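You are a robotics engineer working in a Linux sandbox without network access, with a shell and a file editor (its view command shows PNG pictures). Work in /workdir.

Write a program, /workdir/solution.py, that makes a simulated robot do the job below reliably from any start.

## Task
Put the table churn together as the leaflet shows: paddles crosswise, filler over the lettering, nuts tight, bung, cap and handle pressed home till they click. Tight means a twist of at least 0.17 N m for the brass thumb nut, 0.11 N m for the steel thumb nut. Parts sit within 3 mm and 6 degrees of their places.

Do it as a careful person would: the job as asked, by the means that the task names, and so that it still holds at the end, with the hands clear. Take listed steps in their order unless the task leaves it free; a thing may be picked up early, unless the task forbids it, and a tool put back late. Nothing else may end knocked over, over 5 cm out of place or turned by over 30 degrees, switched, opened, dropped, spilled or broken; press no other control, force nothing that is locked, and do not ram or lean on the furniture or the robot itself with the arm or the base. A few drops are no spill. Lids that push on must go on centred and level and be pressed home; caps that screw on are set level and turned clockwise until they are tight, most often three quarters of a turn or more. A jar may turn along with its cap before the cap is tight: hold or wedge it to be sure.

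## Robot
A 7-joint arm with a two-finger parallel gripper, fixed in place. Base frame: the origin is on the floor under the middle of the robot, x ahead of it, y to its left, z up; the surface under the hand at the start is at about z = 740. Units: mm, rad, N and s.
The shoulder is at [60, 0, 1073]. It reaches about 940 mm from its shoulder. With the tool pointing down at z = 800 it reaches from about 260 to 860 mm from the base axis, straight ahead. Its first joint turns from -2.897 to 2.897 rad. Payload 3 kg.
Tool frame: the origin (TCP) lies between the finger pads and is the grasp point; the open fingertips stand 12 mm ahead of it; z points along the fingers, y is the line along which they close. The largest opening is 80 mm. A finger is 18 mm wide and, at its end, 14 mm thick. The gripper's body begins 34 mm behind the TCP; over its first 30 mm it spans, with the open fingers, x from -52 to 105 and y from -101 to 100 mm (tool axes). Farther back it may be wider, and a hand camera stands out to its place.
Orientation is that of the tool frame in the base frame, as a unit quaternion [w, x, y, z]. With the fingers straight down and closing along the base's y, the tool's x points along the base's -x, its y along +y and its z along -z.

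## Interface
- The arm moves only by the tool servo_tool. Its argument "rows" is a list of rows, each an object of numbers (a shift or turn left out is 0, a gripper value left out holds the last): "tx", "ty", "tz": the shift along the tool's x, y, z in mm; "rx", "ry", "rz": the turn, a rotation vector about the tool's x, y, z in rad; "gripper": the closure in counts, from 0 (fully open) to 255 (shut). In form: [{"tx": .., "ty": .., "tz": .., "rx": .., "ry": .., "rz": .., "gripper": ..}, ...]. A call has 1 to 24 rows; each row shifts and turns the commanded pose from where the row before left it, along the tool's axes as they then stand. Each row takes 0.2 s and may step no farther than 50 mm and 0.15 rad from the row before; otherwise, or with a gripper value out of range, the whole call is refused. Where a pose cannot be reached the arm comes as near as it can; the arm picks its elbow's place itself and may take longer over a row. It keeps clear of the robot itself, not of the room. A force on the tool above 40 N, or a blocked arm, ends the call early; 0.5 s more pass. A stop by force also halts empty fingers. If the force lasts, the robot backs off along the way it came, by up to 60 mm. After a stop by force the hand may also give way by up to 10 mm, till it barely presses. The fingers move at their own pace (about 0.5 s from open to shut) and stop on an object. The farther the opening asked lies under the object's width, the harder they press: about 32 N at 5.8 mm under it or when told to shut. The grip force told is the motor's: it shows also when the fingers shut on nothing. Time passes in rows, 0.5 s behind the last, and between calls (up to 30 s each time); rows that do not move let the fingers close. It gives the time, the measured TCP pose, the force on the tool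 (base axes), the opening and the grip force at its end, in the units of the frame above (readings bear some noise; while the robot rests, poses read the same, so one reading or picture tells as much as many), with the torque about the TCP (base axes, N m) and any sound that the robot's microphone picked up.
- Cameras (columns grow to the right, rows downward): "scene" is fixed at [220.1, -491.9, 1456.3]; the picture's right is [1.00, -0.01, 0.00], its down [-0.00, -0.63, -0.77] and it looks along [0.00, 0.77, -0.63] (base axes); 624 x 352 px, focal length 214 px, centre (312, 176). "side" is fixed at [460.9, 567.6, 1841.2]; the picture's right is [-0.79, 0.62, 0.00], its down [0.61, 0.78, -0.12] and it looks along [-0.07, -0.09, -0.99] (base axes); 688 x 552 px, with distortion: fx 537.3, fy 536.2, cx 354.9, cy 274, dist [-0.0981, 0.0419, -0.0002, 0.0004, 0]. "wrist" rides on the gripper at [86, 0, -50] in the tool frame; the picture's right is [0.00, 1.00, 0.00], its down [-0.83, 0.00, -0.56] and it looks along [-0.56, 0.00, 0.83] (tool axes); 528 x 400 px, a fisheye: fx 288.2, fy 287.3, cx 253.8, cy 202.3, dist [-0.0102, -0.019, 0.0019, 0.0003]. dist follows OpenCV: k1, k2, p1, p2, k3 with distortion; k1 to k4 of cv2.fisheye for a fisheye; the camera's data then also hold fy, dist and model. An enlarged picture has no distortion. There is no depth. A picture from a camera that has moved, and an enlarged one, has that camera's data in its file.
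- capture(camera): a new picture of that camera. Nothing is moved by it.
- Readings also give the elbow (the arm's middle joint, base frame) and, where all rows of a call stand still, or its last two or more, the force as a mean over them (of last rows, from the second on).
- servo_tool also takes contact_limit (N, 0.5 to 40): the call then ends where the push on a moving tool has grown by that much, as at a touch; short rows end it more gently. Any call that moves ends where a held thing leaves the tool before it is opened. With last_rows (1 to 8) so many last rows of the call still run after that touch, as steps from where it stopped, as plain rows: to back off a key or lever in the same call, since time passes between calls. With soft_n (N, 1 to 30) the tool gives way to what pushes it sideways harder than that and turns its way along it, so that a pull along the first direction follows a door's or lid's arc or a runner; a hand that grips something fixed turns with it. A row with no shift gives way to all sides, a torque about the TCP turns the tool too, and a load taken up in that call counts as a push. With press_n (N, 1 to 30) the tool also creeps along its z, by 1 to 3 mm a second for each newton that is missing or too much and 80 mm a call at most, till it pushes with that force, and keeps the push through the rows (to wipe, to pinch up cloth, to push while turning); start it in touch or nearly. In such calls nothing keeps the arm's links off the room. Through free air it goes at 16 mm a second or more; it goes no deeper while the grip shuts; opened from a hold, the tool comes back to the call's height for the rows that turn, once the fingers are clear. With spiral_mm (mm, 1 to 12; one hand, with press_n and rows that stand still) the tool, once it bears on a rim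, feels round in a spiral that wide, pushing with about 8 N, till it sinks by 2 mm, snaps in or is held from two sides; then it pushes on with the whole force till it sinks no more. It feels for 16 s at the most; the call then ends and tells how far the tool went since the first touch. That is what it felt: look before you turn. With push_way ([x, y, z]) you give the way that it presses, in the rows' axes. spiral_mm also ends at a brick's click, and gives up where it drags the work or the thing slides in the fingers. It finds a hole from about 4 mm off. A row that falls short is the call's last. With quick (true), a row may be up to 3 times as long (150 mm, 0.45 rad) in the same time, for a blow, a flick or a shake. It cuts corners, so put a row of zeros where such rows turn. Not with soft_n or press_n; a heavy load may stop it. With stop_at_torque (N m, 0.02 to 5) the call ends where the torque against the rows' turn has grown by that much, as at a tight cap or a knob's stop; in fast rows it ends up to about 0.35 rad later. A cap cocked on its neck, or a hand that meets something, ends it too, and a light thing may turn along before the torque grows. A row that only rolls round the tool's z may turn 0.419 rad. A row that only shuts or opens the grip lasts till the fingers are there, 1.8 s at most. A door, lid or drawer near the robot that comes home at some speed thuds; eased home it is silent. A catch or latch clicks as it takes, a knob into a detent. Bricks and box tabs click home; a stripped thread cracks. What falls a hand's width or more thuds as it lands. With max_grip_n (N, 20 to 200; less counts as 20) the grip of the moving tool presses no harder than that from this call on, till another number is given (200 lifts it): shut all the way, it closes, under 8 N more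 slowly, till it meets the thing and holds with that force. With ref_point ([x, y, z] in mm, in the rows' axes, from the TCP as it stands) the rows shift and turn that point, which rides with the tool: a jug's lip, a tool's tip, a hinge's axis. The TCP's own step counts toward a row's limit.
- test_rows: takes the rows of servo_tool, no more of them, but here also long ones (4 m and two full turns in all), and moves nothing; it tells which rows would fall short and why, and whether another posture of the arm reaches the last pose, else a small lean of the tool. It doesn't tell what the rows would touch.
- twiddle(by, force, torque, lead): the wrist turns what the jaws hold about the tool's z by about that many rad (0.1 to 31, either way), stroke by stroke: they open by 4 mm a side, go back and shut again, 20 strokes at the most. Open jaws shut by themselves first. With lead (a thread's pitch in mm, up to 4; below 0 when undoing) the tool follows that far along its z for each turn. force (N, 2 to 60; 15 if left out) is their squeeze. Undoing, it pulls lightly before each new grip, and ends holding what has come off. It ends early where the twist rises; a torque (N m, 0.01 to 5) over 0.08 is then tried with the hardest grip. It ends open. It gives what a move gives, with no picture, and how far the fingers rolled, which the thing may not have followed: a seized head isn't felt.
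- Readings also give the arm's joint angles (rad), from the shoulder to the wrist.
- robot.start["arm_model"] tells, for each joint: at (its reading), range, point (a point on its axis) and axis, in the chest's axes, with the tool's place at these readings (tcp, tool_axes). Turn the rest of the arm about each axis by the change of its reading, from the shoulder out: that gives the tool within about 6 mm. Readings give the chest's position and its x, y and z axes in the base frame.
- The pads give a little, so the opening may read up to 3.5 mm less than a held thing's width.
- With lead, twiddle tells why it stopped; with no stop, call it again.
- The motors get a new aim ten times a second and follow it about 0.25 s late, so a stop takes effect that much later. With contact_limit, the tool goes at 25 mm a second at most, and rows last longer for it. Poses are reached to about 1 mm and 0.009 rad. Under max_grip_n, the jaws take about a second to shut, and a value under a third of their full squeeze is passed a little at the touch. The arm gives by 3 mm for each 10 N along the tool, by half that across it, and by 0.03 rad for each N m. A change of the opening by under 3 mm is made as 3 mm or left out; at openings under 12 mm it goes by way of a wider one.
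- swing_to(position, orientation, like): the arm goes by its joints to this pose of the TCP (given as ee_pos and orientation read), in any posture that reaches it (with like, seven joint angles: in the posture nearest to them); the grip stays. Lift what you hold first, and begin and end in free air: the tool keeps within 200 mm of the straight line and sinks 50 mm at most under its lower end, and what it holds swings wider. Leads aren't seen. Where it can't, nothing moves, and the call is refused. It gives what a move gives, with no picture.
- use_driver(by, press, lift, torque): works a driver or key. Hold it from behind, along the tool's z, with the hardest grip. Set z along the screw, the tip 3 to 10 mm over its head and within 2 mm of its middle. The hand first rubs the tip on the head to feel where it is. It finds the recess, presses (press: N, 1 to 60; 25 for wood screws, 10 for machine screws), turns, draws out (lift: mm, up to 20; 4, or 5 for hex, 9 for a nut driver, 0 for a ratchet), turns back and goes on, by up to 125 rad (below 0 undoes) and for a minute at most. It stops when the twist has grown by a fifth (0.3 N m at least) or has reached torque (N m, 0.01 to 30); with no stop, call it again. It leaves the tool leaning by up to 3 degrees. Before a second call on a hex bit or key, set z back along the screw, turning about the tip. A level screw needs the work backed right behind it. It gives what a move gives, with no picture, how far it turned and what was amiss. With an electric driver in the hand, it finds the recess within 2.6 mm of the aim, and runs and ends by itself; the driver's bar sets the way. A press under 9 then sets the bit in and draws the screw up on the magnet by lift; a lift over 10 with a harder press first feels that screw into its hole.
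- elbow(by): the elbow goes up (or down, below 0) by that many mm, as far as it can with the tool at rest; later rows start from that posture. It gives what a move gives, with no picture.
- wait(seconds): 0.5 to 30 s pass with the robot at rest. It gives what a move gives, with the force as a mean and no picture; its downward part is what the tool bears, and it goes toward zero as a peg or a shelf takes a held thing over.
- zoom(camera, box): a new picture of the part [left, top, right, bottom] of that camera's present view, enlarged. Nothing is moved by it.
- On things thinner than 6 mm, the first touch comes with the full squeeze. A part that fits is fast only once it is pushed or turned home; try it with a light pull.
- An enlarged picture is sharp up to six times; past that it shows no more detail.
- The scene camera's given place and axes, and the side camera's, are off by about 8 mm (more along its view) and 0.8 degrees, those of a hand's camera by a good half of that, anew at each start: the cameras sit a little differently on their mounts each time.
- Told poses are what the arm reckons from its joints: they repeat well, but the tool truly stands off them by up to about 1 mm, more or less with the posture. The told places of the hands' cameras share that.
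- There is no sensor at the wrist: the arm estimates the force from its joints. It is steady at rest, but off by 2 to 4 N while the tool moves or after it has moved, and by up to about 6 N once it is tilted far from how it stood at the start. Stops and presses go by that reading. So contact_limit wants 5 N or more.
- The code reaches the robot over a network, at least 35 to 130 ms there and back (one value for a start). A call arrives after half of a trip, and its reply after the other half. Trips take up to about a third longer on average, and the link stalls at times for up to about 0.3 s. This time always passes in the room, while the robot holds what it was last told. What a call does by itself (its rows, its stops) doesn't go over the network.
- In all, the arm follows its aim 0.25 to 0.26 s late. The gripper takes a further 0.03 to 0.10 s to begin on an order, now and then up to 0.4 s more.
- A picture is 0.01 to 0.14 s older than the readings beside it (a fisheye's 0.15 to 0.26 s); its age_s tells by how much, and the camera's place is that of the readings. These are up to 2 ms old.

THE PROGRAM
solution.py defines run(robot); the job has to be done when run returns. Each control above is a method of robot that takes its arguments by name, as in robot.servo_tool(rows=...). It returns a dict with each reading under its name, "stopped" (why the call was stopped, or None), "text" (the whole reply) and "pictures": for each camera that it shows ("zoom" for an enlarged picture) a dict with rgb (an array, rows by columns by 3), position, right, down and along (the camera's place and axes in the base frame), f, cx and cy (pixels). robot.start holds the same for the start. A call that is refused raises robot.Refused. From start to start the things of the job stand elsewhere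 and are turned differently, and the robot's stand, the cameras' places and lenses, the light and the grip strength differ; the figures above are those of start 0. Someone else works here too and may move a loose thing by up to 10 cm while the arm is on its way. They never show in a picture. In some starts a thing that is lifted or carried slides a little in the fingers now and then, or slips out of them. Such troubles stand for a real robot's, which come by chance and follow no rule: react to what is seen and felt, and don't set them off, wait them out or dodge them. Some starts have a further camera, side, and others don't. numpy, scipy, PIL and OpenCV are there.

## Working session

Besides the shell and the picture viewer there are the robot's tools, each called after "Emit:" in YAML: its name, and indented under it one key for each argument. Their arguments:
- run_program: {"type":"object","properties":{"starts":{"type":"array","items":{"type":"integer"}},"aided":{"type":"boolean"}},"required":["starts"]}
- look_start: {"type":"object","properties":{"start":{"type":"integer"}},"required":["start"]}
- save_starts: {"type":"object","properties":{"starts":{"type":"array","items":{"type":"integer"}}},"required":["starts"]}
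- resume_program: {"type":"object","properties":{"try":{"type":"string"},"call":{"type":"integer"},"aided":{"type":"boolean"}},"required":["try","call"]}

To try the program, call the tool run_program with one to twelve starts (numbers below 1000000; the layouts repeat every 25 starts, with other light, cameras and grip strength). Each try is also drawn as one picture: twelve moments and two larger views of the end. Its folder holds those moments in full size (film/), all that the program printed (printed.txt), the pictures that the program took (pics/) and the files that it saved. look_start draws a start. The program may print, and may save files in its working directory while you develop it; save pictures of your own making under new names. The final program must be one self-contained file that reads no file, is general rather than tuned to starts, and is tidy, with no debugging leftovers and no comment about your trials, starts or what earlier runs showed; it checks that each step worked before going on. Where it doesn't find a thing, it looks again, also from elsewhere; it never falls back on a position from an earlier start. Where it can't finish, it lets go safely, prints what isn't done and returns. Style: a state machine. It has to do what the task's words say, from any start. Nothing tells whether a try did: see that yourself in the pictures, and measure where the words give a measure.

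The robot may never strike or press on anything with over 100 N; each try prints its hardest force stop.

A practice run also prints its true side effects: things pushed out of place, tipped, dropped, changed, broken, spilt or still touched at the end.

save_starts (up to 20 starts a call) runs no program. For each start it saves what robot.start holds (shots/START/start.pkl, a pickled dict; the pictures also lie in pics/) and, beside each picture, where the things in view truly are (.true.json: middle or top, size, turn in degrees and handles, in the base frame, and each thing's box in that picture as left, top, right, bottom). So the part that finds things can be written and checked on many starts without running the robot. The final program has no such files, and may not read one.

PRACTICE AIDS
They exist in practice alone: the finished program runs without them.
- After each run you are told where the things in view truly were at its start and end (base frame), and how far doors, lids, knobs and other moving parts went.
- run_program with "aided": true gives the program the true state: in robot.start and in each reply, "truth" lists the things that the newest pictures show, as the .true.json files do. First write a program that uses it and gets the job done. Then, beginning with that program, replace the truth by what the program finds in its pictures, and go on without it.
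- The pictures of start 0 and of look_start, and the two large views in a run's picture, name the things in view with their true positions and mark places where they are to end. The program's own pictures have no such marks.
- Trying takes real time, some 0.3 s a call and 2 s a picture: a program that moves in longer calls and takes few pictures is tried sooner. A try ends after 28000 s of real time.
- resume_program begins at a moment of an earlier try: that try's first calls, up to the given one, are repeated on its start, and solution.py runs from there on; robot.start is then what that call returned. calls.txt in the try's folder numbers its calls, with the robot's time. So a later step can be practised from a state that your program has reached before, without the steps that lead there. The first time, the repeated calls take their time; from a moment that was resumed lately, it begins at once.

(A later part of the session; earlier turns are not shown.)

```bash
cd /workdir; ls; ls runs | tail -20; wc -l src/*.py; ls dev
```

```text
chk.py
dev
mont.py
pics
runs
shots
solution.py
src
start0
summ.py
035_start45
035_start64
036_start41
036_start42
036_start43
036_start44
036_start46
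036_start47
037_start50
037_start51
037_start52
037_start53
037_start54
037_start55
038_start56
038_start57
038_start58
038_start59
038_start60
038_start67
   109 src/p0_base.py
   299 src/p1_shapes.py
   198 src/p2_vision.py
   297 src/p3_arm.py
   136 src/p4_parts.py
   146 src/p5_table.py
   958 src/p6_job.py
  2143 total
base0.py
build.py
cheat.py
corr5.npy
corr5_bak.npy
dbg.py
drift.py
drop.py
e1.py
e2.py
e3.py
e4.py
e5.py
e6.py
e7.py
e8.py
e9.py
ed.py
falls.py
hd.py
jam.py
lay.py
lean.py
lib.py
libold.py
lint.py
m.png
m1.py
m10.py
m11.py
m2.py
m3.py
m4.py
m5.py
m6.py
m7.py
m8.py
m9.py
meas_lib.py
mount0.npy
mount_009_start0.npy
mount_009_start8.npy
o1.txt
o2.txt
plan.py
post.npy
qs.py
real.py
realold.py
runs.txt
src_bak1
src_bak2
src_bak3
src_bak4
src_bak5
src_bak6
t1.py
t2.py
t3.py
t4.py
t5.py
t_cap.py
t_drop.py
t_dry.py
t_fa.py
t_foot.py
t_foot2.py
t_hop.py
t_lean.py
t_ls.py
t_ls2.py
t_ls3.py
t_ls4.py
t_ly.py
t_pin.py
t_pin2.py
t_pin3.py
t_pin4.py
t_post.py
t_post2.py
t_post3.py
t_seq.py
t_sp.py
t_sp2.py
t_st.py
tu1.py
tu2.py
tune.py
views.py
w1.py
w2.py
x1.py
x2.py
x3.py
x4.py
x5.py
x6.py
```

```bash
cd /workdir; cat src/p0_base.py src/p2_vision.py
```

```text
"""Puts the table churn together in the leaflet's order, with the wrist camera as the only eye.

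Every part has an edge model that is fitted to enlarged pictures: on the table, in the hand and
on the churn.  A state machine takes each part through find, pick, mount, secure and check.
Units are mm, rad, N and s.  A pose is a 4 x 4 matrix; a part's z axis points up when it is mounted.
"""
import copy
from contextlib import suppress
from dataclasses import dataclass
from enum import Enum, auto
from functools import lru_cache
from itertools import islice, product

import cv2
import numpy as np
from scipy.ndimage import gaussian_filter1d
from scipy.optimize import linear_sum_assignment
from scipy.spatial import cKDTree
from scipy.spatial.transform import Rotation

TABLE = 740.0
X, Y, Z = np.eye(3)
QUARTER = np.pi / 2


class Trouble(Exception):
    """A step didn't go as planned."""


# ---------------------------------------------------------------- poses

def rotation(vector):
    return cv2.Rodrigues(np.asarray(vector, float))[0]


def rotation_vector(axes):
    return cv2.Rodrigues(np.ascontiguousarray(axes))[0].ravel()


def squared_up(axes):
    """The nearest true rotation."""
    u, _, vt = np.linalg.svd(np.asarray(axes, float))
    return u @ vt


def pose(place=(0, 0, 0), axes=np.eye(3)):
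    result = np.eye(4)
    result[:3, :3], result[:3, 3] = axes, place
    return result


def rigid(frame):
    """The frame without the rounding errors that long chains of products pile up."""
    return pose(frame[:3, 3], squared_up(frame[:3, :3]))


def turn(axis, angle):
    return pose(axes=rotation(axis * angle))


def standing(place, yaw):
    return pose(place, rotation(Z * yaw))


def inverse(frame):
    return pose(-frame[:3, 3] @ frame[:3, :3], frame[:3, :3].T)


def apply(frame, points):
    return np.asarray(points, float) @ frame[:3, :3].T + frame[:3, 3]


def shifted(frame, shift):
    return pose(frame[:3, 3] + shift, frame[:3, :3])


def spun(frame, angle):
    """The frame turned about the vertical through its origin."""
    return pose(frame[:3, 3], rotation(Z * angle) @ frame[:3, :3])


def yaw_of(frame):
    return np.arctan2(frame[1, 0] - frame[0, 1], frame[0, 0] + frame[1, 1])


def tilt_of(frame):
    return np.arccos(np.clip(frame[2, 2], -1, 1))


def wrapped(angle, period=2 * np.pi):
    return (angle + period / 2) % period - period / 2


def unit(vector):
    return vector / (np.linalg.norm(vector, axis=-1, keepdims=True) + 1e-12)


def heading(angle):
    return np.array([np.cos(angle), np.sin(angle), 0.0])


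def around(count, span=2 * np.pi):
    return np.arange(count) * span / count


def spaced(low, high, pitch):
    return np.linspace(low, high, int(np.ceil(abs(high - low) / pitch)) + 1)


# ---------------------------------------------------------------- pictures and fitting

FREE, FIXED = 1e3, 1e-4
SURE = 0.42     # the agreement from which a fit is believed
ON_TABLE = (FREE, FREE, 0.3, FIXED, FIXED, 1.0)


class View:
    """An enlarged wrist picture with the tool's pose; the mount is shared and refined in place."""

    def __init__(self, picture, tool, opening, mount, load=None):
        self.image = picture['rgb'].astype(np.float32)
        self.focal, self.centre = picture['f'], np.array([picture['cx'], picture['cy']]) - 0.5
        self.tool, self.mount, self.hand = tool, mount, hand_shape(round(opening, 1))
        self.blinds = [(self.hand, tool)] + ([(load[0], tool @ load[1])] if load else [])
        self._maps = {}

    @property
    def camera(self):
        return self.tool @ self.mount

    def project(self, points):
        seen = apply(inverse(self.camera), points)
        return seen[..., :2] / np.maximum(seen[..., 2:], 1.0) * self.focal + self.centre

    def on_level(self, pixels, z):
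        flat = (np.asarray(pixels, float) - self.centre) / self.focal
        ways = np.concatenate([flat, np.ones_like(flat[..., :1])], -1) @ self.camera[:3, :3].T
        return self.camera[:3, 3] + ways * (z - self.camera[2, 3]) / ways[..., 2:]

    def scale(self, point):
        """Pixels to the millimetre at that point."""
        return self.focal / max(apply(inverse(self.camera), point)[2], 1.0)

    def shows(self, points, others=(), margin=4):
        pixels, eye = self.project(points), self.camera[:3, 3]
        shown = ((pixels > margin) & (pixels < np.array(self.image.shape[1::-1]) - margin)).all(1)
        for shape, frame in [*self.blinds, *others]:
            shown &= ~shape.hides(apply(inverse(frame), points), apply(inverse(frame), eye), 0.3)
        return shown

    def colours(self, pixels):
        pixels = np.atleast_3d(pixels.T).T.astype(np.float32)
        return cv2.remap(self.image, pixels[..., 0], pixels[..., 1], cv2.INTER_LINEAR, borderMode=cv2.BORDER_REPLICATE)

    def edges(self, shape, frame, others=()):
        """The shape's visible edge points in the base frame, their pixels and their normals there."""
        eye = apply(inverse(frame), self.camera[:3, 3])
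        local, tangents = shape.edges(eye)
        points = apply(frame, local)
        shown = shape is self.hand or self.shows(points, others) & ~shape.hides(local, eye, -0.15)
        points, tangents = points[shown].reshape(-1, 3), tangents[shown].reshape(-1, 3) @ frame[:3, :3].T
        pixels = self.project(points)
        along = unit(self.project(points + 0.1 * tangents) - pixels)
        return points, pixels, along[:, ::-1] * (-1, 1)

    def nearest_edges(self, pixels, normals, radius):
        """How far along each normal the picture's likeliest edge lies, and its strength from 0 to 1."""
        steps = np.arange(-np.ceil(radius) - 2, np.ceil(radius) + 2.1, 0.5)
        across, along = pixels[:, None] + normals[:, None] * steps[:, None], normals[:, None, ::-1] * (1, -1)
        profile = sum(self.colours(across + offset * along) for offset in (-2, -1, 0, 1, 2)) / 5
        slope = 2 * np.linalg.norm(gaussian_filter1d(profile, 1.6, axis=1, order=1), axis=2)
        before, here, after = slope[:, :-2], slope[:, 1:-1], slope[:, 2:]
        strength = ((here >= before) & (here > after) & (here > 1.5)) * here / (here + 5)
        best = (strength * np.exp(-1.4 * (steps[1:-1] / radius) ** 2)).argmax(1)
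        before, here, after, strength = (a[np.arange(len(best)), best] for a in (before, here, after, strength))
        return steps[1:-1][best] + np.clip(0.25 * (before - after) / (before - 2 * here + after - 1e-6), -0.5, 0.5), strength

    def edge_maps(self, slack):
        """For twelve directions of the normal: the strongest such edge within slack pixels."""
        if slack not in self._maps:
            smooth = cv2.GaussianBlur(self.image, (0, 0), 0.9)
            gx, gy = (cv2.Sobel(smooth, cv2.CV_32F, a, 1 - a, scale=1 / 8) for a in (1, 0))
            cos, sin = (gx * gx - gy * gy).sum(2), 2 * (gx * gy).sum(2)
            power = np.hypot(cos, sin) + 1e-6
            strength = power / (power + 25)
            disc = cv2.getStructuringElement(cv2.MORPH_ELLIPSE, (2 * slack + 1,) * 2)
            maps = [strength * np.maximum((cos * np.cos(a) + sin * np.sin(a)) / power, 0) ** 3 for a in around(12)]
            self._maps[slack] = np.array([cv2.blur(cv2.dilate(m.astype(np.float32), disc), (slack + 1 | 1,) * 2) for m in maps])
        return self._maps[slack]

    def equations(self, shape, frame, others, radius, pivot):
        """Rows that tie a small shift and turn of the shape, in the pivot's axes, to the edges found."""
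        points, pixels, normals = self.edges(shape, frame, others)
        if len(points) < 8:
            return np.zeros((0, 6)), np.zeros(0), np.zeros(0), 1.0
        offsets, strength = self.nearest_edges(pixels, normals, radius)
        seen = apply(inverse(self.camera), points)
        pull = np.c_[normals, -(normals * seen[:, :2]).sum(1) / seen[:, 2]] * self.focal / seen[:, 2:]
        pull = pull @ self.camera[:3, :3].T @ pivot[:3, :3]
        rows = np.c_[pull, np.cross(apply(inverse(pivot), points), pull)]
        return rows, offsets, strength, np.hypot(0.45, 0.08 * self.scale(points.mean(0)))


def solve(blocks, error, spread, radius):
    """The robust least-squares step for blocks of edge equations and a prior of that spread."""
    prior = 1 / np.asarray(spread, float) ** 2
    step = np.zeros(len(prior))
    for _ in range(5):
        matrix, vector = np.diag(prior), -prior * error
        for rows, offsets, strength, noise in blocks:
            weight = strength / (1 + ((offsets - rows @ step) / max(noise, radius / 4)) ** 2) / noise ** 2
            weight = weight * min(1, 60 / max(len(rows), 1))
            matrix, vector = matrix + (rows.T * weight) @ rows, vector + (rows.T * weight) @ offsets
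        step = np.linalg.solve(matrix, vector)
    return step


def nudge(pivot, step):
    return pivot @ pose(step[:3], rotation(step[3:])) @ inverse(pivot)


def departure(frame, prior, pivot):
    change = inverse(pivot) @ frame @ inverse(prior) @ pivot
    return np.r_[change[:3, 3], rotation_vector(change[:3, :3])]


def agreement(blocks):
    """The share of a model's edges that the pictures bear out."""
    hits = [strength * np.exp(-0.5 * (offsets / (1.6 * noise)) ** 2) for _, offsets, strength, noise in blocks]
    return sum(h.sum() for h in hits) / max(sum(map(len, hits)), 25)


def fit(views, shape, frame, spread, others=(), pivot=None, prior=None, radii=(6, 4, 3, 2)):
    """Refines a pose; spread tells how far it may shift and turn from the prior in the pivot's axes."""
    prior = frame if prior is None else prior
    pivot = pose(prior[:3, 3]) if pivot is None else pivot
    for radius in radii:
        blocks = [view.equations(shape, frame, others, radius, pivot) for view in views]
        frame = rigid(nudge(pivot, solve(blocks, departure(frame, prior, pivot), spread, radius)) @ frame)
    return frame, agreement([view.equations(shape, frame, others, 3, pivot) for view in views])


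def search(view, shape, starts, reach, ways, others, count, cells=12):
    """The likeliest poses among the starts, each shifted by up to reach along the two ways."""
    scale = view.scale(apply(starts[0], shape.middle))
    pitch = max(min(reach / cells, 3.0), 1.5 / scale)
    maps = view.edge_maps(int(np.clip(round(0.6 * pitch * scale), 1, 8)))
    line = pitch * np.arange(-round(reach / pitch), round(reach / pitch) + 1)
    shifts = np.stack(np.meshgrid(line, line), -1).reshape(-1, 2) @ np.array(ways)
    found = []
    for start in starts:
        points, _, normals = view.edges(shape, start, others)
        if len(points) < 8:
            continue
        every = len(points) // 160 + 1
        bins = np.round(np.arctan2(normals[::every, 1], normals[::every, 0]) * 12 / np.pi).astype(int) % 12
        pixels = np.round(view.project(points[::every] + shifts[:, None])).astype(int)
        pixels = np.clip(pixels, 0, np.array(maps.shape[:0:-1]) - 1)
        scores = maps[bins, pixels[..., 1], pixels[..., 0]].mean(1)
        for _ in range(2):
            best = scores.argmax()
            found.append((scores[best], shifted(start, shifts[best])))
            scores[np.linalg.norm(shifts - shifts[best], axis=1) < 2.5 * pitch] = -1
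    return [frame for _, frame in sorted(found, key=lambda item: -item[0])[:count]]


def locate(views, shape, starts, reach, spread=ON_TABLE, others=(), ways=(X, Y), count=3, **options):
    """Searches the first view, fits in all of them and gives the best pose with its agreement."""
    guesses = search(views[0], shape, starts, reach, ways, others, count)
    fits = [fit(views, shape, guess, spread, others, **options) for guess in guesses]
    return max(fits, key=lambda item: item[1], default=(starts[0], 0.0))


def pad_view(views):
    """From pictures of one framing: the dark finger pads alone, with all that is lighter wiped out."""
    view = copy.copy(views[0])
    lightest = np.max([v.image for v in views], 0).mean(2, keepdims=True)
    view.image, view._maps = np.minimum(lightest, 0.75 * np.median(lightest)).repeat(3, 2), {}
    return view


def calibrate_on_pads(view):
    """Shifts the camera's mount till the finger pads show where they are."""
    starts = [shifted(view.tool, depth * view.camera[:3, 2]) for depth in spaced(-14, 14, 2)]
    hand, agreed = locate([view], view.hand, starts, 12, (FREE,) * 3 + (FIXED,) * 3, (), view.camera[:3, :2].T, 6, radii=(3, 2, 2))
    if agreed > SURE:
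        view.mount[:3, 3] -= apply(inverse(view.tool), hand[:3, 3])
    return agreed > SURE


def calibrate(views, pads, shape, frame):
    """Refines the camera's mount from views of one standing thing and of the finger pads."""
    mount, first, start = pads.mount, pads.mount.copy(), frame
    spread = (4, 4, 4, 0.015, 0.015, 0.015, FREE, FREE, 1.0, 0.002, 0.002, 1.0)
    for radius in (12, 9, 6, 4, 3, 2, 2):
        blocks, pivot = [], pose(start[:3, 3])
        for view in views:
            rows, *rest = view.equations(shape, frame, (), radius, pivot)
            blocks.append((np.c_[-view.equations(shape, frame, (), radius, view.camera)[0], rows], *rest))
        rows, *rest = pads.equations(pads.hand, pads.tool, (), min(radius, 4), pads.camera)
        blocks += [(np.c_[-rows, 0 * rows], *rest)] * 3
        step = solve(blocks, np.r_[departure(mount, first, first), departure(frame, start, pivot)], spread, radius)
        mount[:] = mount @ pose(step[:3], rotation(step[3:6]))
        frame = nudge(pivot, step[6:]) @ frame
    return frame, agreement(blocks[:len(views)])
```

```bash
cd /workdir; cat src/p3_arm.py src/p4_parts.py
```

```text
# ---------------------------------------------------------------- the arm

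SHOULDER = np.array([60.0, 0.0, 1073.0])
UPPER_ARM, FOREARM, FULL_STRETCH, EASY_STRETCH = 326.6, 392.8, 712.0, 700.0
TWIST_RANGE = (-2.0, 3.57)
DOWN = turn(Y, np.pi)
OPEN, TIPS, NUT_PLAY = 80.0, 12.0, 10.0
SINKING = 10.0      # mm a row: slow enough for a force stop to be gentle
UPPER_HAND = (Block((20, 94), (-18, 18), (-90, -45)), Block((94, 107), (-18, 18), (-90, -60)),
              Block((-52, -20), (-50, 50), (-100, -45)), Block((-62, 62), (-104, 104), (-150, -100)))


def bearing(point):
    return np.arctan2(point[1] - SHOULDER[1], point[0] - SHOULDER[0])


def distance_out(point):
    return np.hypot(point[0] - SHOULDER[0], point[1] - SHOULDER[1])


def place_at(angle, distance, z=TABLE):
    return SHOULDER * (1, 1, 0) + distance * heading(angle) + z * Z


def pointing_down(place, yaw, lean=0.0):
    """A tool pose; at yaw = bearing the camera is on the robot's side, and a lean lowers it."""
    return standing(place, yaw) @ turn(Y, -lean) @ DOWN


def arm_points(tool):
    """Flange, wrist and elbow with the elbow up, and the way along which the forearm turns."""
    along = tool[:3, 2]
    flange = tool[:3, 3] - 207 * along
    out = heading(bearing(flange))
    wrist = flange - 88 * unit(np.cross(along, np.cross(Z, out)))
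    span = np.linalg.norm(wrist - SHOULDER)
    slope = np.arcsin((wrist[2] - SHOULDER[2]) / span)
    slope -= np.arccos(min(1, (span ** 2 + FOREARM ** 2 - UPPER_ARM ** 2) / (2 * span * FOREARM)))
    elbow = wrist - FOREARM * (np.cos(slope) * out + np.sin(slope) * Z)
    return flange, wrist, elbow, np.cos(slope - 0.21) * out + np.sin(slope - 0.21) * Z


def stretch(tool):
    return np.linalg.norm(arm_points(tool)[1] - SHOULDER)


def to_polar(tool):
    """Bearing, distance, height, twist about the vertical and the two tilts of a tool pose."""
    place = tool[:3, 3]
    axes = (turn(Z, -bearing(place)) @ tool @ DOWN)[:3, :3]
    tilt = unit(np.cross(Z, axes[:, 2])) * tilt_of(axes)
    twist = wrapped(yaw_of(rotation(-tilt) @ axes) - np.mean(TWIST_RANGE)) + np.mean(TWIST_RANGE)
    return np.array([bearing(place), distance_out(place), place[2], twist, *tilt[:2]])


def from_polar(polar):
    angle, distance, z, twist, *tilt = polar
    return standing(place_at(angle, distance, z), angle) @ pose(axes=rotation([*tilt, 0])) @ turn(Z, twist) @ DOWN


def wrist_hinge(tool):
    """The wrist's bend, as a sine that is 0 where it is straight, and the axis about which it bends."""
    flange, _, _, forearm = arm_points(tool)
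    side, hinge = heading(bearing(flange) + QUARTER), np.cross(forearm, tool[:3, 2])
    return hinge @ side, unit(hinge + max(0, 0.05 - hinge @ side) * side)


def arm_links(tool):
    """Ends and radius of the capsules that enclose wrist and forearm, which bulges out along the wrist's hinge."""
    flange, wrist, elbow, _ = arm_points(tool)
    bulge = wrist + 85 * wrist_hinge(tool)[1]
    return (apply(tool, -150 * Z), flange, 55), (flange, wrist, 65), (wrist, elbow, 75), (wrist, bulge, 64), (bulge, elbow, 55)


def wrist_angles(tool):
    """The wrist's bend and how much of its roll is left either way."""
    (bend, hinge), twist = wrist_hinge(tool), to_polar(tool)[3]
    roll = twist + wrapped(np.arctan2(-tool[:3, 0] @ hinge, tool[:3, 1] @ hinge) - twist)
    return bend, min(min(roll, twist) - TWIST_RANGE[0], TWIST_RANGE[1] - max(roll, twist))


def in_reach(tool, limit=FULL_STRETCH, least=(-0.35, 0.0)):
    """Whether the arm takes that pose within that stretch and with at least those wrist angles."""
    return 270 < stretch(tool) <= limit and all(np.greater(wrist_angles(tool), least))


def drawn_in(tool, limit):
    """The pose moved toward the shoulder's axis as far as the arm is too short for it."""
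    for _ in range(3):
        tool = shifted(tool, -max(stretch(tool) - limit, 0) * heading(bearing(tool[:3, 3])))
    return tool


def arc(start, goal, limit):
    """The way round the shoulder from start to goal."""
    a, b = to_polar(start), to_polar(goal)
    b[0] = a[0] + wrapped(b[0] - a[0])
    return lambda share: drawn_in(from_polar(a + share * (b - a)), limit)


def straight(start, goal):
    swing = rotation_vector(start[:3, :3].T @ goal[:3, :3])
    return lambda share: pose(start[:3, 3] + share * (goal[:3, 3] - start[:3, 3]), start[:3, :3] @ rotation(share * swing))


def gap(a, b):
    """Distance and angle between two poses."""
    return np.linalg.norm(a[:3, 3] - b[:3, 3]), np.linalg.norm(rotation_vector(a[:3, :3].T @ b[:3, :3]))


def rows_through(poses):
    steps = [inverse(a) @ b for a, b in zip(poses, poses[1:])]
    return [dict(zip(('tx', 'ty', 'tz', 'rx', 'ry', 'rz'), map(float, (*s[:3, 3], *rotation_vector(s[:3, :3])))))
            for s in steps]


def grip_row(opening):
    return {'gripper': round(255 * (1 - min(opening, OPEN) / OPEN))}


@lru_cache(maxsize=None)
def hand_boxes(opening):
    return np.array([(b.x, b.y, b.z) for b in (*hand_shape(opening).solids, *UPPER_HAND)], float)


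def height_over_table(tool, opening):
    return tool[2, 3] + (hand_boxes(round(opening)) * tool[2, :3, None]).min(2).sum(1).min() - TABLE


def clearance(tool, opening, cloud, load=None):
    """The least distance of hand, wrist and load from the obstacle points and the table, up to 22 mm."""
    boxes, least = hand_boxes(round(opening)), height_over_table(tool, opening) + 1
    if load is not None:
        boxes = np.concatenate([boxes, [np.c_[load.min(0), load.max(0)]]])
        least = min(least, apply(tool, load)[:, 2].min() - TABLE)
    local = apply(inverse(tool), cloud)
    for axis, low, high in zip(range(3), boxes[..., 0].min(0), boxes[..., 1].max(0)):
        local = local[abs(local[:, axis] - (low + high) / 2) < (high - low) / 2 + 22]
    outside = np.maximum(np.maximum(boxes[..., 0] - local[:, None], local[:, None] - boxes[..., 1]), 0)
    least = min(least, np.sqrt((outside ** 2).sum(2).min(initial=22 ** 2)))
    for a, b, radius in arm_links(tool) if least > 0 else ():
        high = cloud[cloud[:, 2] > min(a[2], b[2]) - radius - 22] - a
        share = np.clip(high @ (b - a) / ((b - a) @ (b - a)), 0, 1)[:, None]
        least = min(least, np.linalg.norm(high - share * (b - a), axis=1).min(initial=1e3) - radius)
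    return least


class Arm:
    """Moves the robot and takes its pictures."""

    def __init__(self, robot):
        self.robot, self.clicks = robot, 0
        self.lens = robot.start['pictures']['wrist']
        self._note(robot.start)
        self.told_mount = inverse(self.tool) @ self._camera(self.lens)
        if 'arm_model' in robot.start:
            axes = squared_up(np.array(robot.start['arm_model']['tool_axes']) @ robot.start['chest axes']).T
            self.told_mount = inverse(pose(self.tool[:3, 3], axes)) @ self._camera(self.lens)
        self.mount = self.told_mount.copy()

    @staticmethod
    def _camera(picture):
        return pose(picture['position'], squared_up([picture['right'], picture['down'], picture['along']]).T)

    def _note(self, reply):
        w, x, y, z = reply['orientation']
        self.reply, self.tool = reply, pose(reply['ee_pos'], Rotation.from_quat([x, y, z, w]).as_matrix())
        self.opening = reply['grip_width']
        self.clicks += 'snap' in str(reply.get('heard')) or 'click' in str(reply.get('heard'))

    def call(self, control, **arguments):
        try:
            self._note(getattr(self.robot, control)(**arguments))
        except self.robot.Refused as refusal:
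            raise Trouble(f'{control} was refused: {refusal}') from refusal
        if 'left the tool' in str(self.reply['stopped']):
            raise Trouble('the part has slipped out of the fingers')
        return self.reply

    def grip(self, opening):
        self.call('servo_tool', rows=[grip_row(opening), {}])

    def spin(self, start, angle, width):
        """One stroke on a free-running nut of that width: open, back to the start, shut and turn clockwise."""
        count, back = int(np.ceil(angle / 0.4)), yaw_of(inverse(self.tool) @ start)
        rows = [grip_row(width + NUT_PLAY)] + [{'rz': float(back / count)}] * count + rows_through([self.tool @ turn(Z, back), start])
        rows += [{}, grip_row(0)] + [{'rz': float(angle / count)}] * count + [{}]
        if stopped := self.call('servo_tool', rows=rows)['stopped']:
            raise Trouble(f'the nut was not turned: {stopped}')
        if abs(self.opening - width) > 3:
            raise Trouble('the nut is not between the fingers')

    def follow(self, path, speed=42.0, rest=1):
        """Runs along a path in free air, easing in and out and sinking slowly; speed is in mm a row."""
        shares = np.linspace(0, 1, 17)
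        poses = [path(share) for share in shares]
        steps = [(*gap(a, b), a[2, 3] - b[2, 3]) for a, b in zip(poses, poses[1:])]
        costs = np.r_[0, np.cumsum(np.divide(steps, (speed, 0.13, SINKING)).max(1) + 1e-6)]
        calls = int(np.ceil(costs[-1] / 17))
        paces = np.r_[0, 0.25, 0.6, np.ones(max(0, int(np.ceil(costs[-1] / calls - 1.7)))), 0.6, 0.25]
        for index in range(calls):
            marks = np.interp((index + paces.cumsum() / paces.sum()) / calls * costs[-1], costs, shares)
            stopped = self.call('servo_tool', rows=rows_through([path(mark) for mark in marks]) + [{}] * rest)['stopped']
            if stopped:
                raise Trouble(f'a move was stopped: {stopped}')

    def move(self, goal, speed=20.0, rest=3):
        """Goes straight to the goal; after a full rest it has to be there."""
        for _ in range(2):
            self.follow(straight(self.tool, goal), speed, rest)
            if rest < 3 or max(np.divide(gap(self.tool, goal), (3.5, 0.035))) < 1:
                return
            if any('leant on' in reading for reading in self.reply):
                break
        raise Trouble('the arm fell short of its goal')

    def rise(self, height):
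        """Goes slowly straight up, out from among the parts."""
        self.move(shifted(self.tool, height * Z), speed=10, rest=0)

    def lift_elbow(self):
        if abs(self.reply['joint angles'][2]) > 0.6:
            self.call('elbow', by=60.0)

    def unwind(self):
        """Rises high over the table and goes by the joints into the plain posture with the elbow up, if there is a way."""
        angle = bearing(self.tool[:3, 3])
        goal = pointing_down(place_at(angle, 570, 1090), angle + 0.8)
        self.move(drawn_in(shifted(self.tool, max(0, goal[2, 3] - self.tool[2, 3]) * Z), FULL_STRETCH), speed=30, rest=1)
        x, y, z, w = Rotation.from_matrix(goal[:3, :3]).as_quat().tolist()
        with suppress(Trouble):
            self.call('swing_to', position=goal[:3, 3].tolist(), orientation=[w, x, y, z],
                      like=[float(angle), 0.3, 0.0, 1.9, 0.0, 1.0, -0.8])

    def hop(self, goal, cloud, load):
        """Goes up, across and down, no higher than the obstacles ask, and tells whether it got there."""
        limit = max(EASY_STRETCH, min(stretch(self.tool), 718), stretch(goal))
        for height in max(self.tool[2, 3], goal[2, 3]) + np.arange(0, 320, 20):
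            a, b = (shifted(end, (height - end[2, 3]) * Z) for end in (self.tool, goal))
            across = arc(a, b, limit)
            count = int(max(np.divide(gap(a, b), (14, 0.12)))) + 2
            if all(clearance(across(share), self.opening, cloud, load) > 12 for share in np.linspace(0, 1, count)):
                break
        for end in (across(0), across(1)):
            if max(np.divide(gap(self.tool, end), (2, 0.02))) > 1 and gap(end, goal)[0] > 8:
                self.follow(arc(self.tool, end, limit))
                self.lift_elbow()
                if gap(self.tool, end)[0] > 60:
                    return False
        self.follow(arc(self.tool, goal, limit + 1), rest=3)
        self.lift_elbow()
        return max(np.divide(gap(self.tool, goal), (15, 0.08))) < 1

    def travel(self, goal, cloud, load=None):
        """Goes over the obstacles to the goal; where the joints are wound up, it unwinds them first."""
        joints = self.reply['joint angles']
        if abs(joints[2]) > 1.2 or abs(joints[4]) > 1.7 or not self.hop(goal, cloud, load):
            self.unwind()
            if not self.hop(goal, cloud, load):
                raise Trouble('the arm does not get there')

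    def feel(self, goal, limit=7.0, step=1.0):
        """Creeps toward the goal and tells whether it touched something on the way."""
        count = max(1, int(np.ceil(max(np.divide(gap(self.tool, goal), (step, 0.02))))))
        path = straight(self.tool, goal)
        rows = rows_through([path(share) for share in np.linspace(0, 1, count + 1)])
        for end in range((count - 1) % 24 + 1, count + 1, 24):
            if self.call('servo_tool', rows=rows[max(0, end - 24):end], contact_limit=limit)['stopped']:
                return True
        return False

    def push(self):
        """Pushes straight down, harder each time, till a click has been heard."""
        for force in (14.0, 20.0, 26.0, 32.0):
            if not self.clicks:
                depth = 9 + 0.6 * force
                self.feel(shifted(self.tool, -depth * Z), force, depth / 23)

    def viewpoint(self, target, distance, yaw, slant):
        """The tool pose that looks at the target from that far, slanted so much from the vertical."""
        tool = pointing_down(target, yaw, slant - tilt_of(self.mount))
        return shifted(tool, target - apply(tool @ self.mount, distance * Z))

    def look(self, points=None, load=None):
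        """An enlarged picture that takes in the points, or the widest one; a load is a shape and its pose in the hand."""
        frame, size, middle = np.array(self.lens['rgb'].shape[1::-1]), 380.0, np.array([self.lens['cx'], self.lens['cy']])
        if points is not None:
            seen = apply(inverse(self.tool @ self.mount), points)
            off_axis = np.arctan2(np.linalg.norm(seen[:, :2], axis=1), seen[:, 2])
            pixels = np.clip(middle + self.lens['f'] * off_axis[:, None] * unit(seen[:, :2]), 0, frame)
            size, middle = np.clip(np.ptp(pixels, axis=0).max(), 88, size), (pixels.min(0) + pixels.max(0)) / 2
        corner = np.clip(middle - size / 2, 0, frame - size)
        picture = self.robot.zoom(camera='wrist', box=[float(v) for v in (*corner, *(corner + size))])['pictures']['zoom']
        self.tool = pose(self.tool[:3, 3], (self._camera(picture) @ inverse(self.told_mount))[:3, :3])
        return View(picture, self.tool, self.opening, self.mount, load)


# ---------------------------------------------------------------- the parts and the leaflet's steps

@dataclass
class Pinch:
    """The line or face on which a leaning hand may take a part; with no axis to close along, it is round there."""
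    low: tuple
    high: tuple
    width: float
    axis: np.ndarray = None
    play: float = 0.0       # how far off that axis the fingers may close on an upright part
    floor: float = 0.0      # the height of the part's own shoulder that the fingertips have to clear

    def points(self):
        return np.array(list(product(*[spaced(a, b, 1) for a, b in zip(self.low, self.high)])))


@dataclass(eq=False)
class Kind:
    """A sort of part and how it is gripped, in its own axes."""
    name: str
    shape: Shape
    tint: tuple             # of its main body, against the table's colour
    area: float             # that it covers on the table
    symmetry: int = 0       # how often it matches itself in a turn; 0 if it is round
    width: float = 0.0      # between the fingers, for a grip from straight above
    grip: tuple = (0, 0)    # (x, z) of the tool's point in that grip
    grip_turns: int = 24    # how many ways round the fingers may take it so
    pinches: tuple = ()
    falls: tuple = ()       # (pitch, roll) of the other attitudes in which it comes to rest
    likeness: tuple = ()    # changes of pose after which it looks nearly the same

    def turns(self, count):
        """So many turns to the full circle, as far as they differ for this kind."""
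        return around(max(1, count // self.symmetry), 2 * np.pi / self.symmetry) if self.symmetry else np.zeros(1)


def end_pinch(shape):
    """Takes a lying part from end to end."""
    return Pinch((-4, -4, shape.middle[2]), (4, 4, shape.middle[2]), shape.high[2], Z)


def round_kind(name, shape, tint, area, width, grip, waist, falls, likeness=()):
    pinches = Pinch((0, 0, waist[0]), (0, 0, waist[1]), width), end_pinch(shape)
    return Kind(name, shape, tint, area, 0, width, (0, grip), 24, pinches, falls, likeness)


def nut_kind(name, radius, height, tint, area, grip):
    return round_kind(name, nut_shape(radius, height), tint, area, round(2 * radius - 0.6, 1), grip, (3, height),
                      (ON_SIDE, ON_HEAD), (pose(height * Z) @ turn(X, np.pi),))


PALE_WOOD, DARK_WOOD, BRASS, STEEL = (0.16, 0.3, -0.1), (0.46, 0.32, -0.9), (0.25, 0.65, -0.5), (0.03, 0.03, -0.4)
ON_SIDE, ON_HEAD = (QUARTER, 0), (np.pi, 0)
ON_HOLDER = (1.7, 0), (1.7, 0.8)    # the attitudes of a lying spindle with its foot on the holder
CROCK = Kind('crock', crock_shape(), (0.5, 0.42, -0.9), 14000, 2)
HOLDER = Kind('spindle holder', holder_shape(), (0.3, 0.28, -0.45), 3700, 4)
SPINDLE = Kind('spindle', spindle_shape(), STEEL, 400, 4, 10, (0, 128), 4,
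               tuple(Pinch((0, 0, z - 10), (0, 0, z + 10), 12.5) for z in (120, 85, 50)),
               ((1.61, 0),), (pose(158 * Z) @ turn(X, np.pi), *[turn(Z, a) for a in (-0.5, -0.25, 0.25, 0.5, 0.8)]))
PADDLE = Kind('paddle', paddle_shape(), PALE_WOOD, 1300, 2, 24, (0, 22), 2,
              (Pinch((0, 0, 6), (0, 0, 24), 24, Y, 0.5),
               *[Pinch((26 * side, 0, 0), (50 * side, 0, 24), 8, Y) for side in (-1, 1)],
               *[Pinch((26 * side, -4, 12), (50 * side, 4, 12), 24, Z) for side in (-1, 1)]),
              ((QUARTER, QUARTER), (QUARTER, QUARTER + 0.16), (QUARTER, QUARTER - 0.16), ON_SIDE))
LID = Kind('lid', lid_shape(), PALE_WOOD, 13500, 1, 26, (30, 21.5), 2,
           (*[Pinch((15 * side, 0, 10), (35 * side, 0, BAR_TOP), 26, Y, 0, DISC_TOP) for side in (-1, 1)],
            Pinch((0, POST_Y, 24), (0, POST_Y, 41), 8, None, 0, BAR_TOP)))
WHEEL = Kind('wheel', wheel_shape(), (0.8, 0.15, -1.0), 3600, 1, 20, (0, 22), 2,
             (Pinch((0, 0, 8), (0, 0, WHEEL_HUB), 20, Y, 0.5, 6.5),), (), tuple(turn(Z, a) for a in around(4)[1:]))
PINION = Kind('pinion', pinion_shape(), BRASS, 600, 4, 21, (0, 22), 24,
              (Pinch((0, 0, 0), (0, 0, 20), 21, None, 0, 8), end_pinch(pinion_shape())),
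              (ON_SIDE, (QUARTER, 0.17), (QUARTER, 0.35), ON_HEAD), (turn(Z, -np.pi / 6), turn(Z, np.pi / 6)))
BRASS_NUT = nut_kind('brass nut', 11.45, 14, BRASS, 420, 16)
STEEL_NUT = nut_kind('steel nut', 10.45, 12, STEEL, 370, 15)
COLLAR = round_kind('collar', collar_shape(), DARK_WOOD, 550, 25.8, 15, (0, 14), (ON_SIDE,))
BUNG = round_kind('bung', bung_shape(), PALE_WOOD, 680, 29, 24, (8, 23), (ON_SIDE, ON_HEAD, (0.98, 0)))
CAP = round_kind('cap', cap_shape(), (0.2, 0.1, -1.3), 280, 18, 16, (0, 13.5), (ON_SIDE, ON_HEAD))
HANDLE = round_kind('handle', handle_shape(), DARK_WOOD, 800, 21, 35, (24, 37), ((1.46, 0),))
STUD = stud_shape()


@dataclass(eq=False)
class Thing:
    kind: Kind
    frame: np.ndarray
    mounted: bool = False
    slack: float = 0.0      # the turns that a nut can still make freely

    @property
    def place(self):
        return self.frame[:3, 3]

    @property
    def cloud(self):
        return apply(self.frame, self.kind.shape.cloud)


class Finish(Enum):
    REST = auto()       # set down on its seat
    SLIDE = auto()      # let go on the spindle, to slide down to its seat
    PRESS = auto()      # pressed home till it clicks
    RUN_DOWN = auto()   # turned till it nearly bears, so that the lid stays level
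    TIGHTEN = auto()    # turned till it is tight, and its fellow after it


@dataclass
class Step:
    """A part goes to its seat on a base; it meets peg or hole at the height entry, both in the base's axes."""
    name: str
    kind: Kind
    base: Kind
    seat: tuple
    entry: float
    finish: Finish = Finish.REST
    proud: float = 0.0      # how far over its seat the fingers leave it
    torque: float = 0.0


HOLDER_FLOOR, FOOT, LID_SEAT = 4.3, 8.0, 100.0
STEPS = (
    Step('spindle', SPINDLE, CROCK, (0, 0, FOOT), BEARING_TOP),
    Step('first paddle', PADDLE, SPINDLE, (0, 0, FLANGE[1]), SPINDLE_LENGTH, Finish.SLIDE, 79),
    Step('collar', COLLAR, SPINDLE, (0, 0, FLANGE[1] + 24), SPINDLE_LENGTH, Finish.SLIDE, 62),
    Step('second paddle', PADDLE, SPINDLE, (0, 0, FLANGE[1] + 38), SPINDLE_LENGTH, Finish.SLIDE, 41),
    Step('lid', LID, CROCK, (0, 0, LID_SEAT), FOOT + SPINDLE_LENGTH),
    Step('first brass nut', BRASS_NUT, LID, (STUD_X, 0, LUG_TOP), STUD_TOP - LID_SEAT, Finish.RUN_DOWN, 6.2),
    Step('second brass nut', BRASS_NUT, LID, (-STUD_X, 0, LUG_TOP), STUD_TOP - LID_SEAT, Finish.TIGHTEN, 6.2, 0.17),
    Step('bung', BUNG, LID, (0, FILLER_Y, 0), DISC_TOP, Finish.PRESS, 5),
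    Step('pinion', PINION, SPINDLE, (0, 0, LID_SEAT + BAR_TOP - FOOT), SPINDLE_LENGTH),
    Step('cap', CAP, SPINDLE, (0, 0, 140), SPINDLE_LENGTH, Finish.PRESS, 2),
    Step('wheel', WHEEL, LID, (0, POST_Y, POST_BOSS), POST_TOP),
    Step('steel nut', STEEL_NUT, LID, (0, POST_Y, 43), POST_TOP, Finish.TIGHTEN, 6.2, 0.11),
    Step('handle', HANDLE, WHEEL, (CRANK_X, 0, CRANK_BOSS), CRANK_TOP, Finish.PRESS, 1),
)
```

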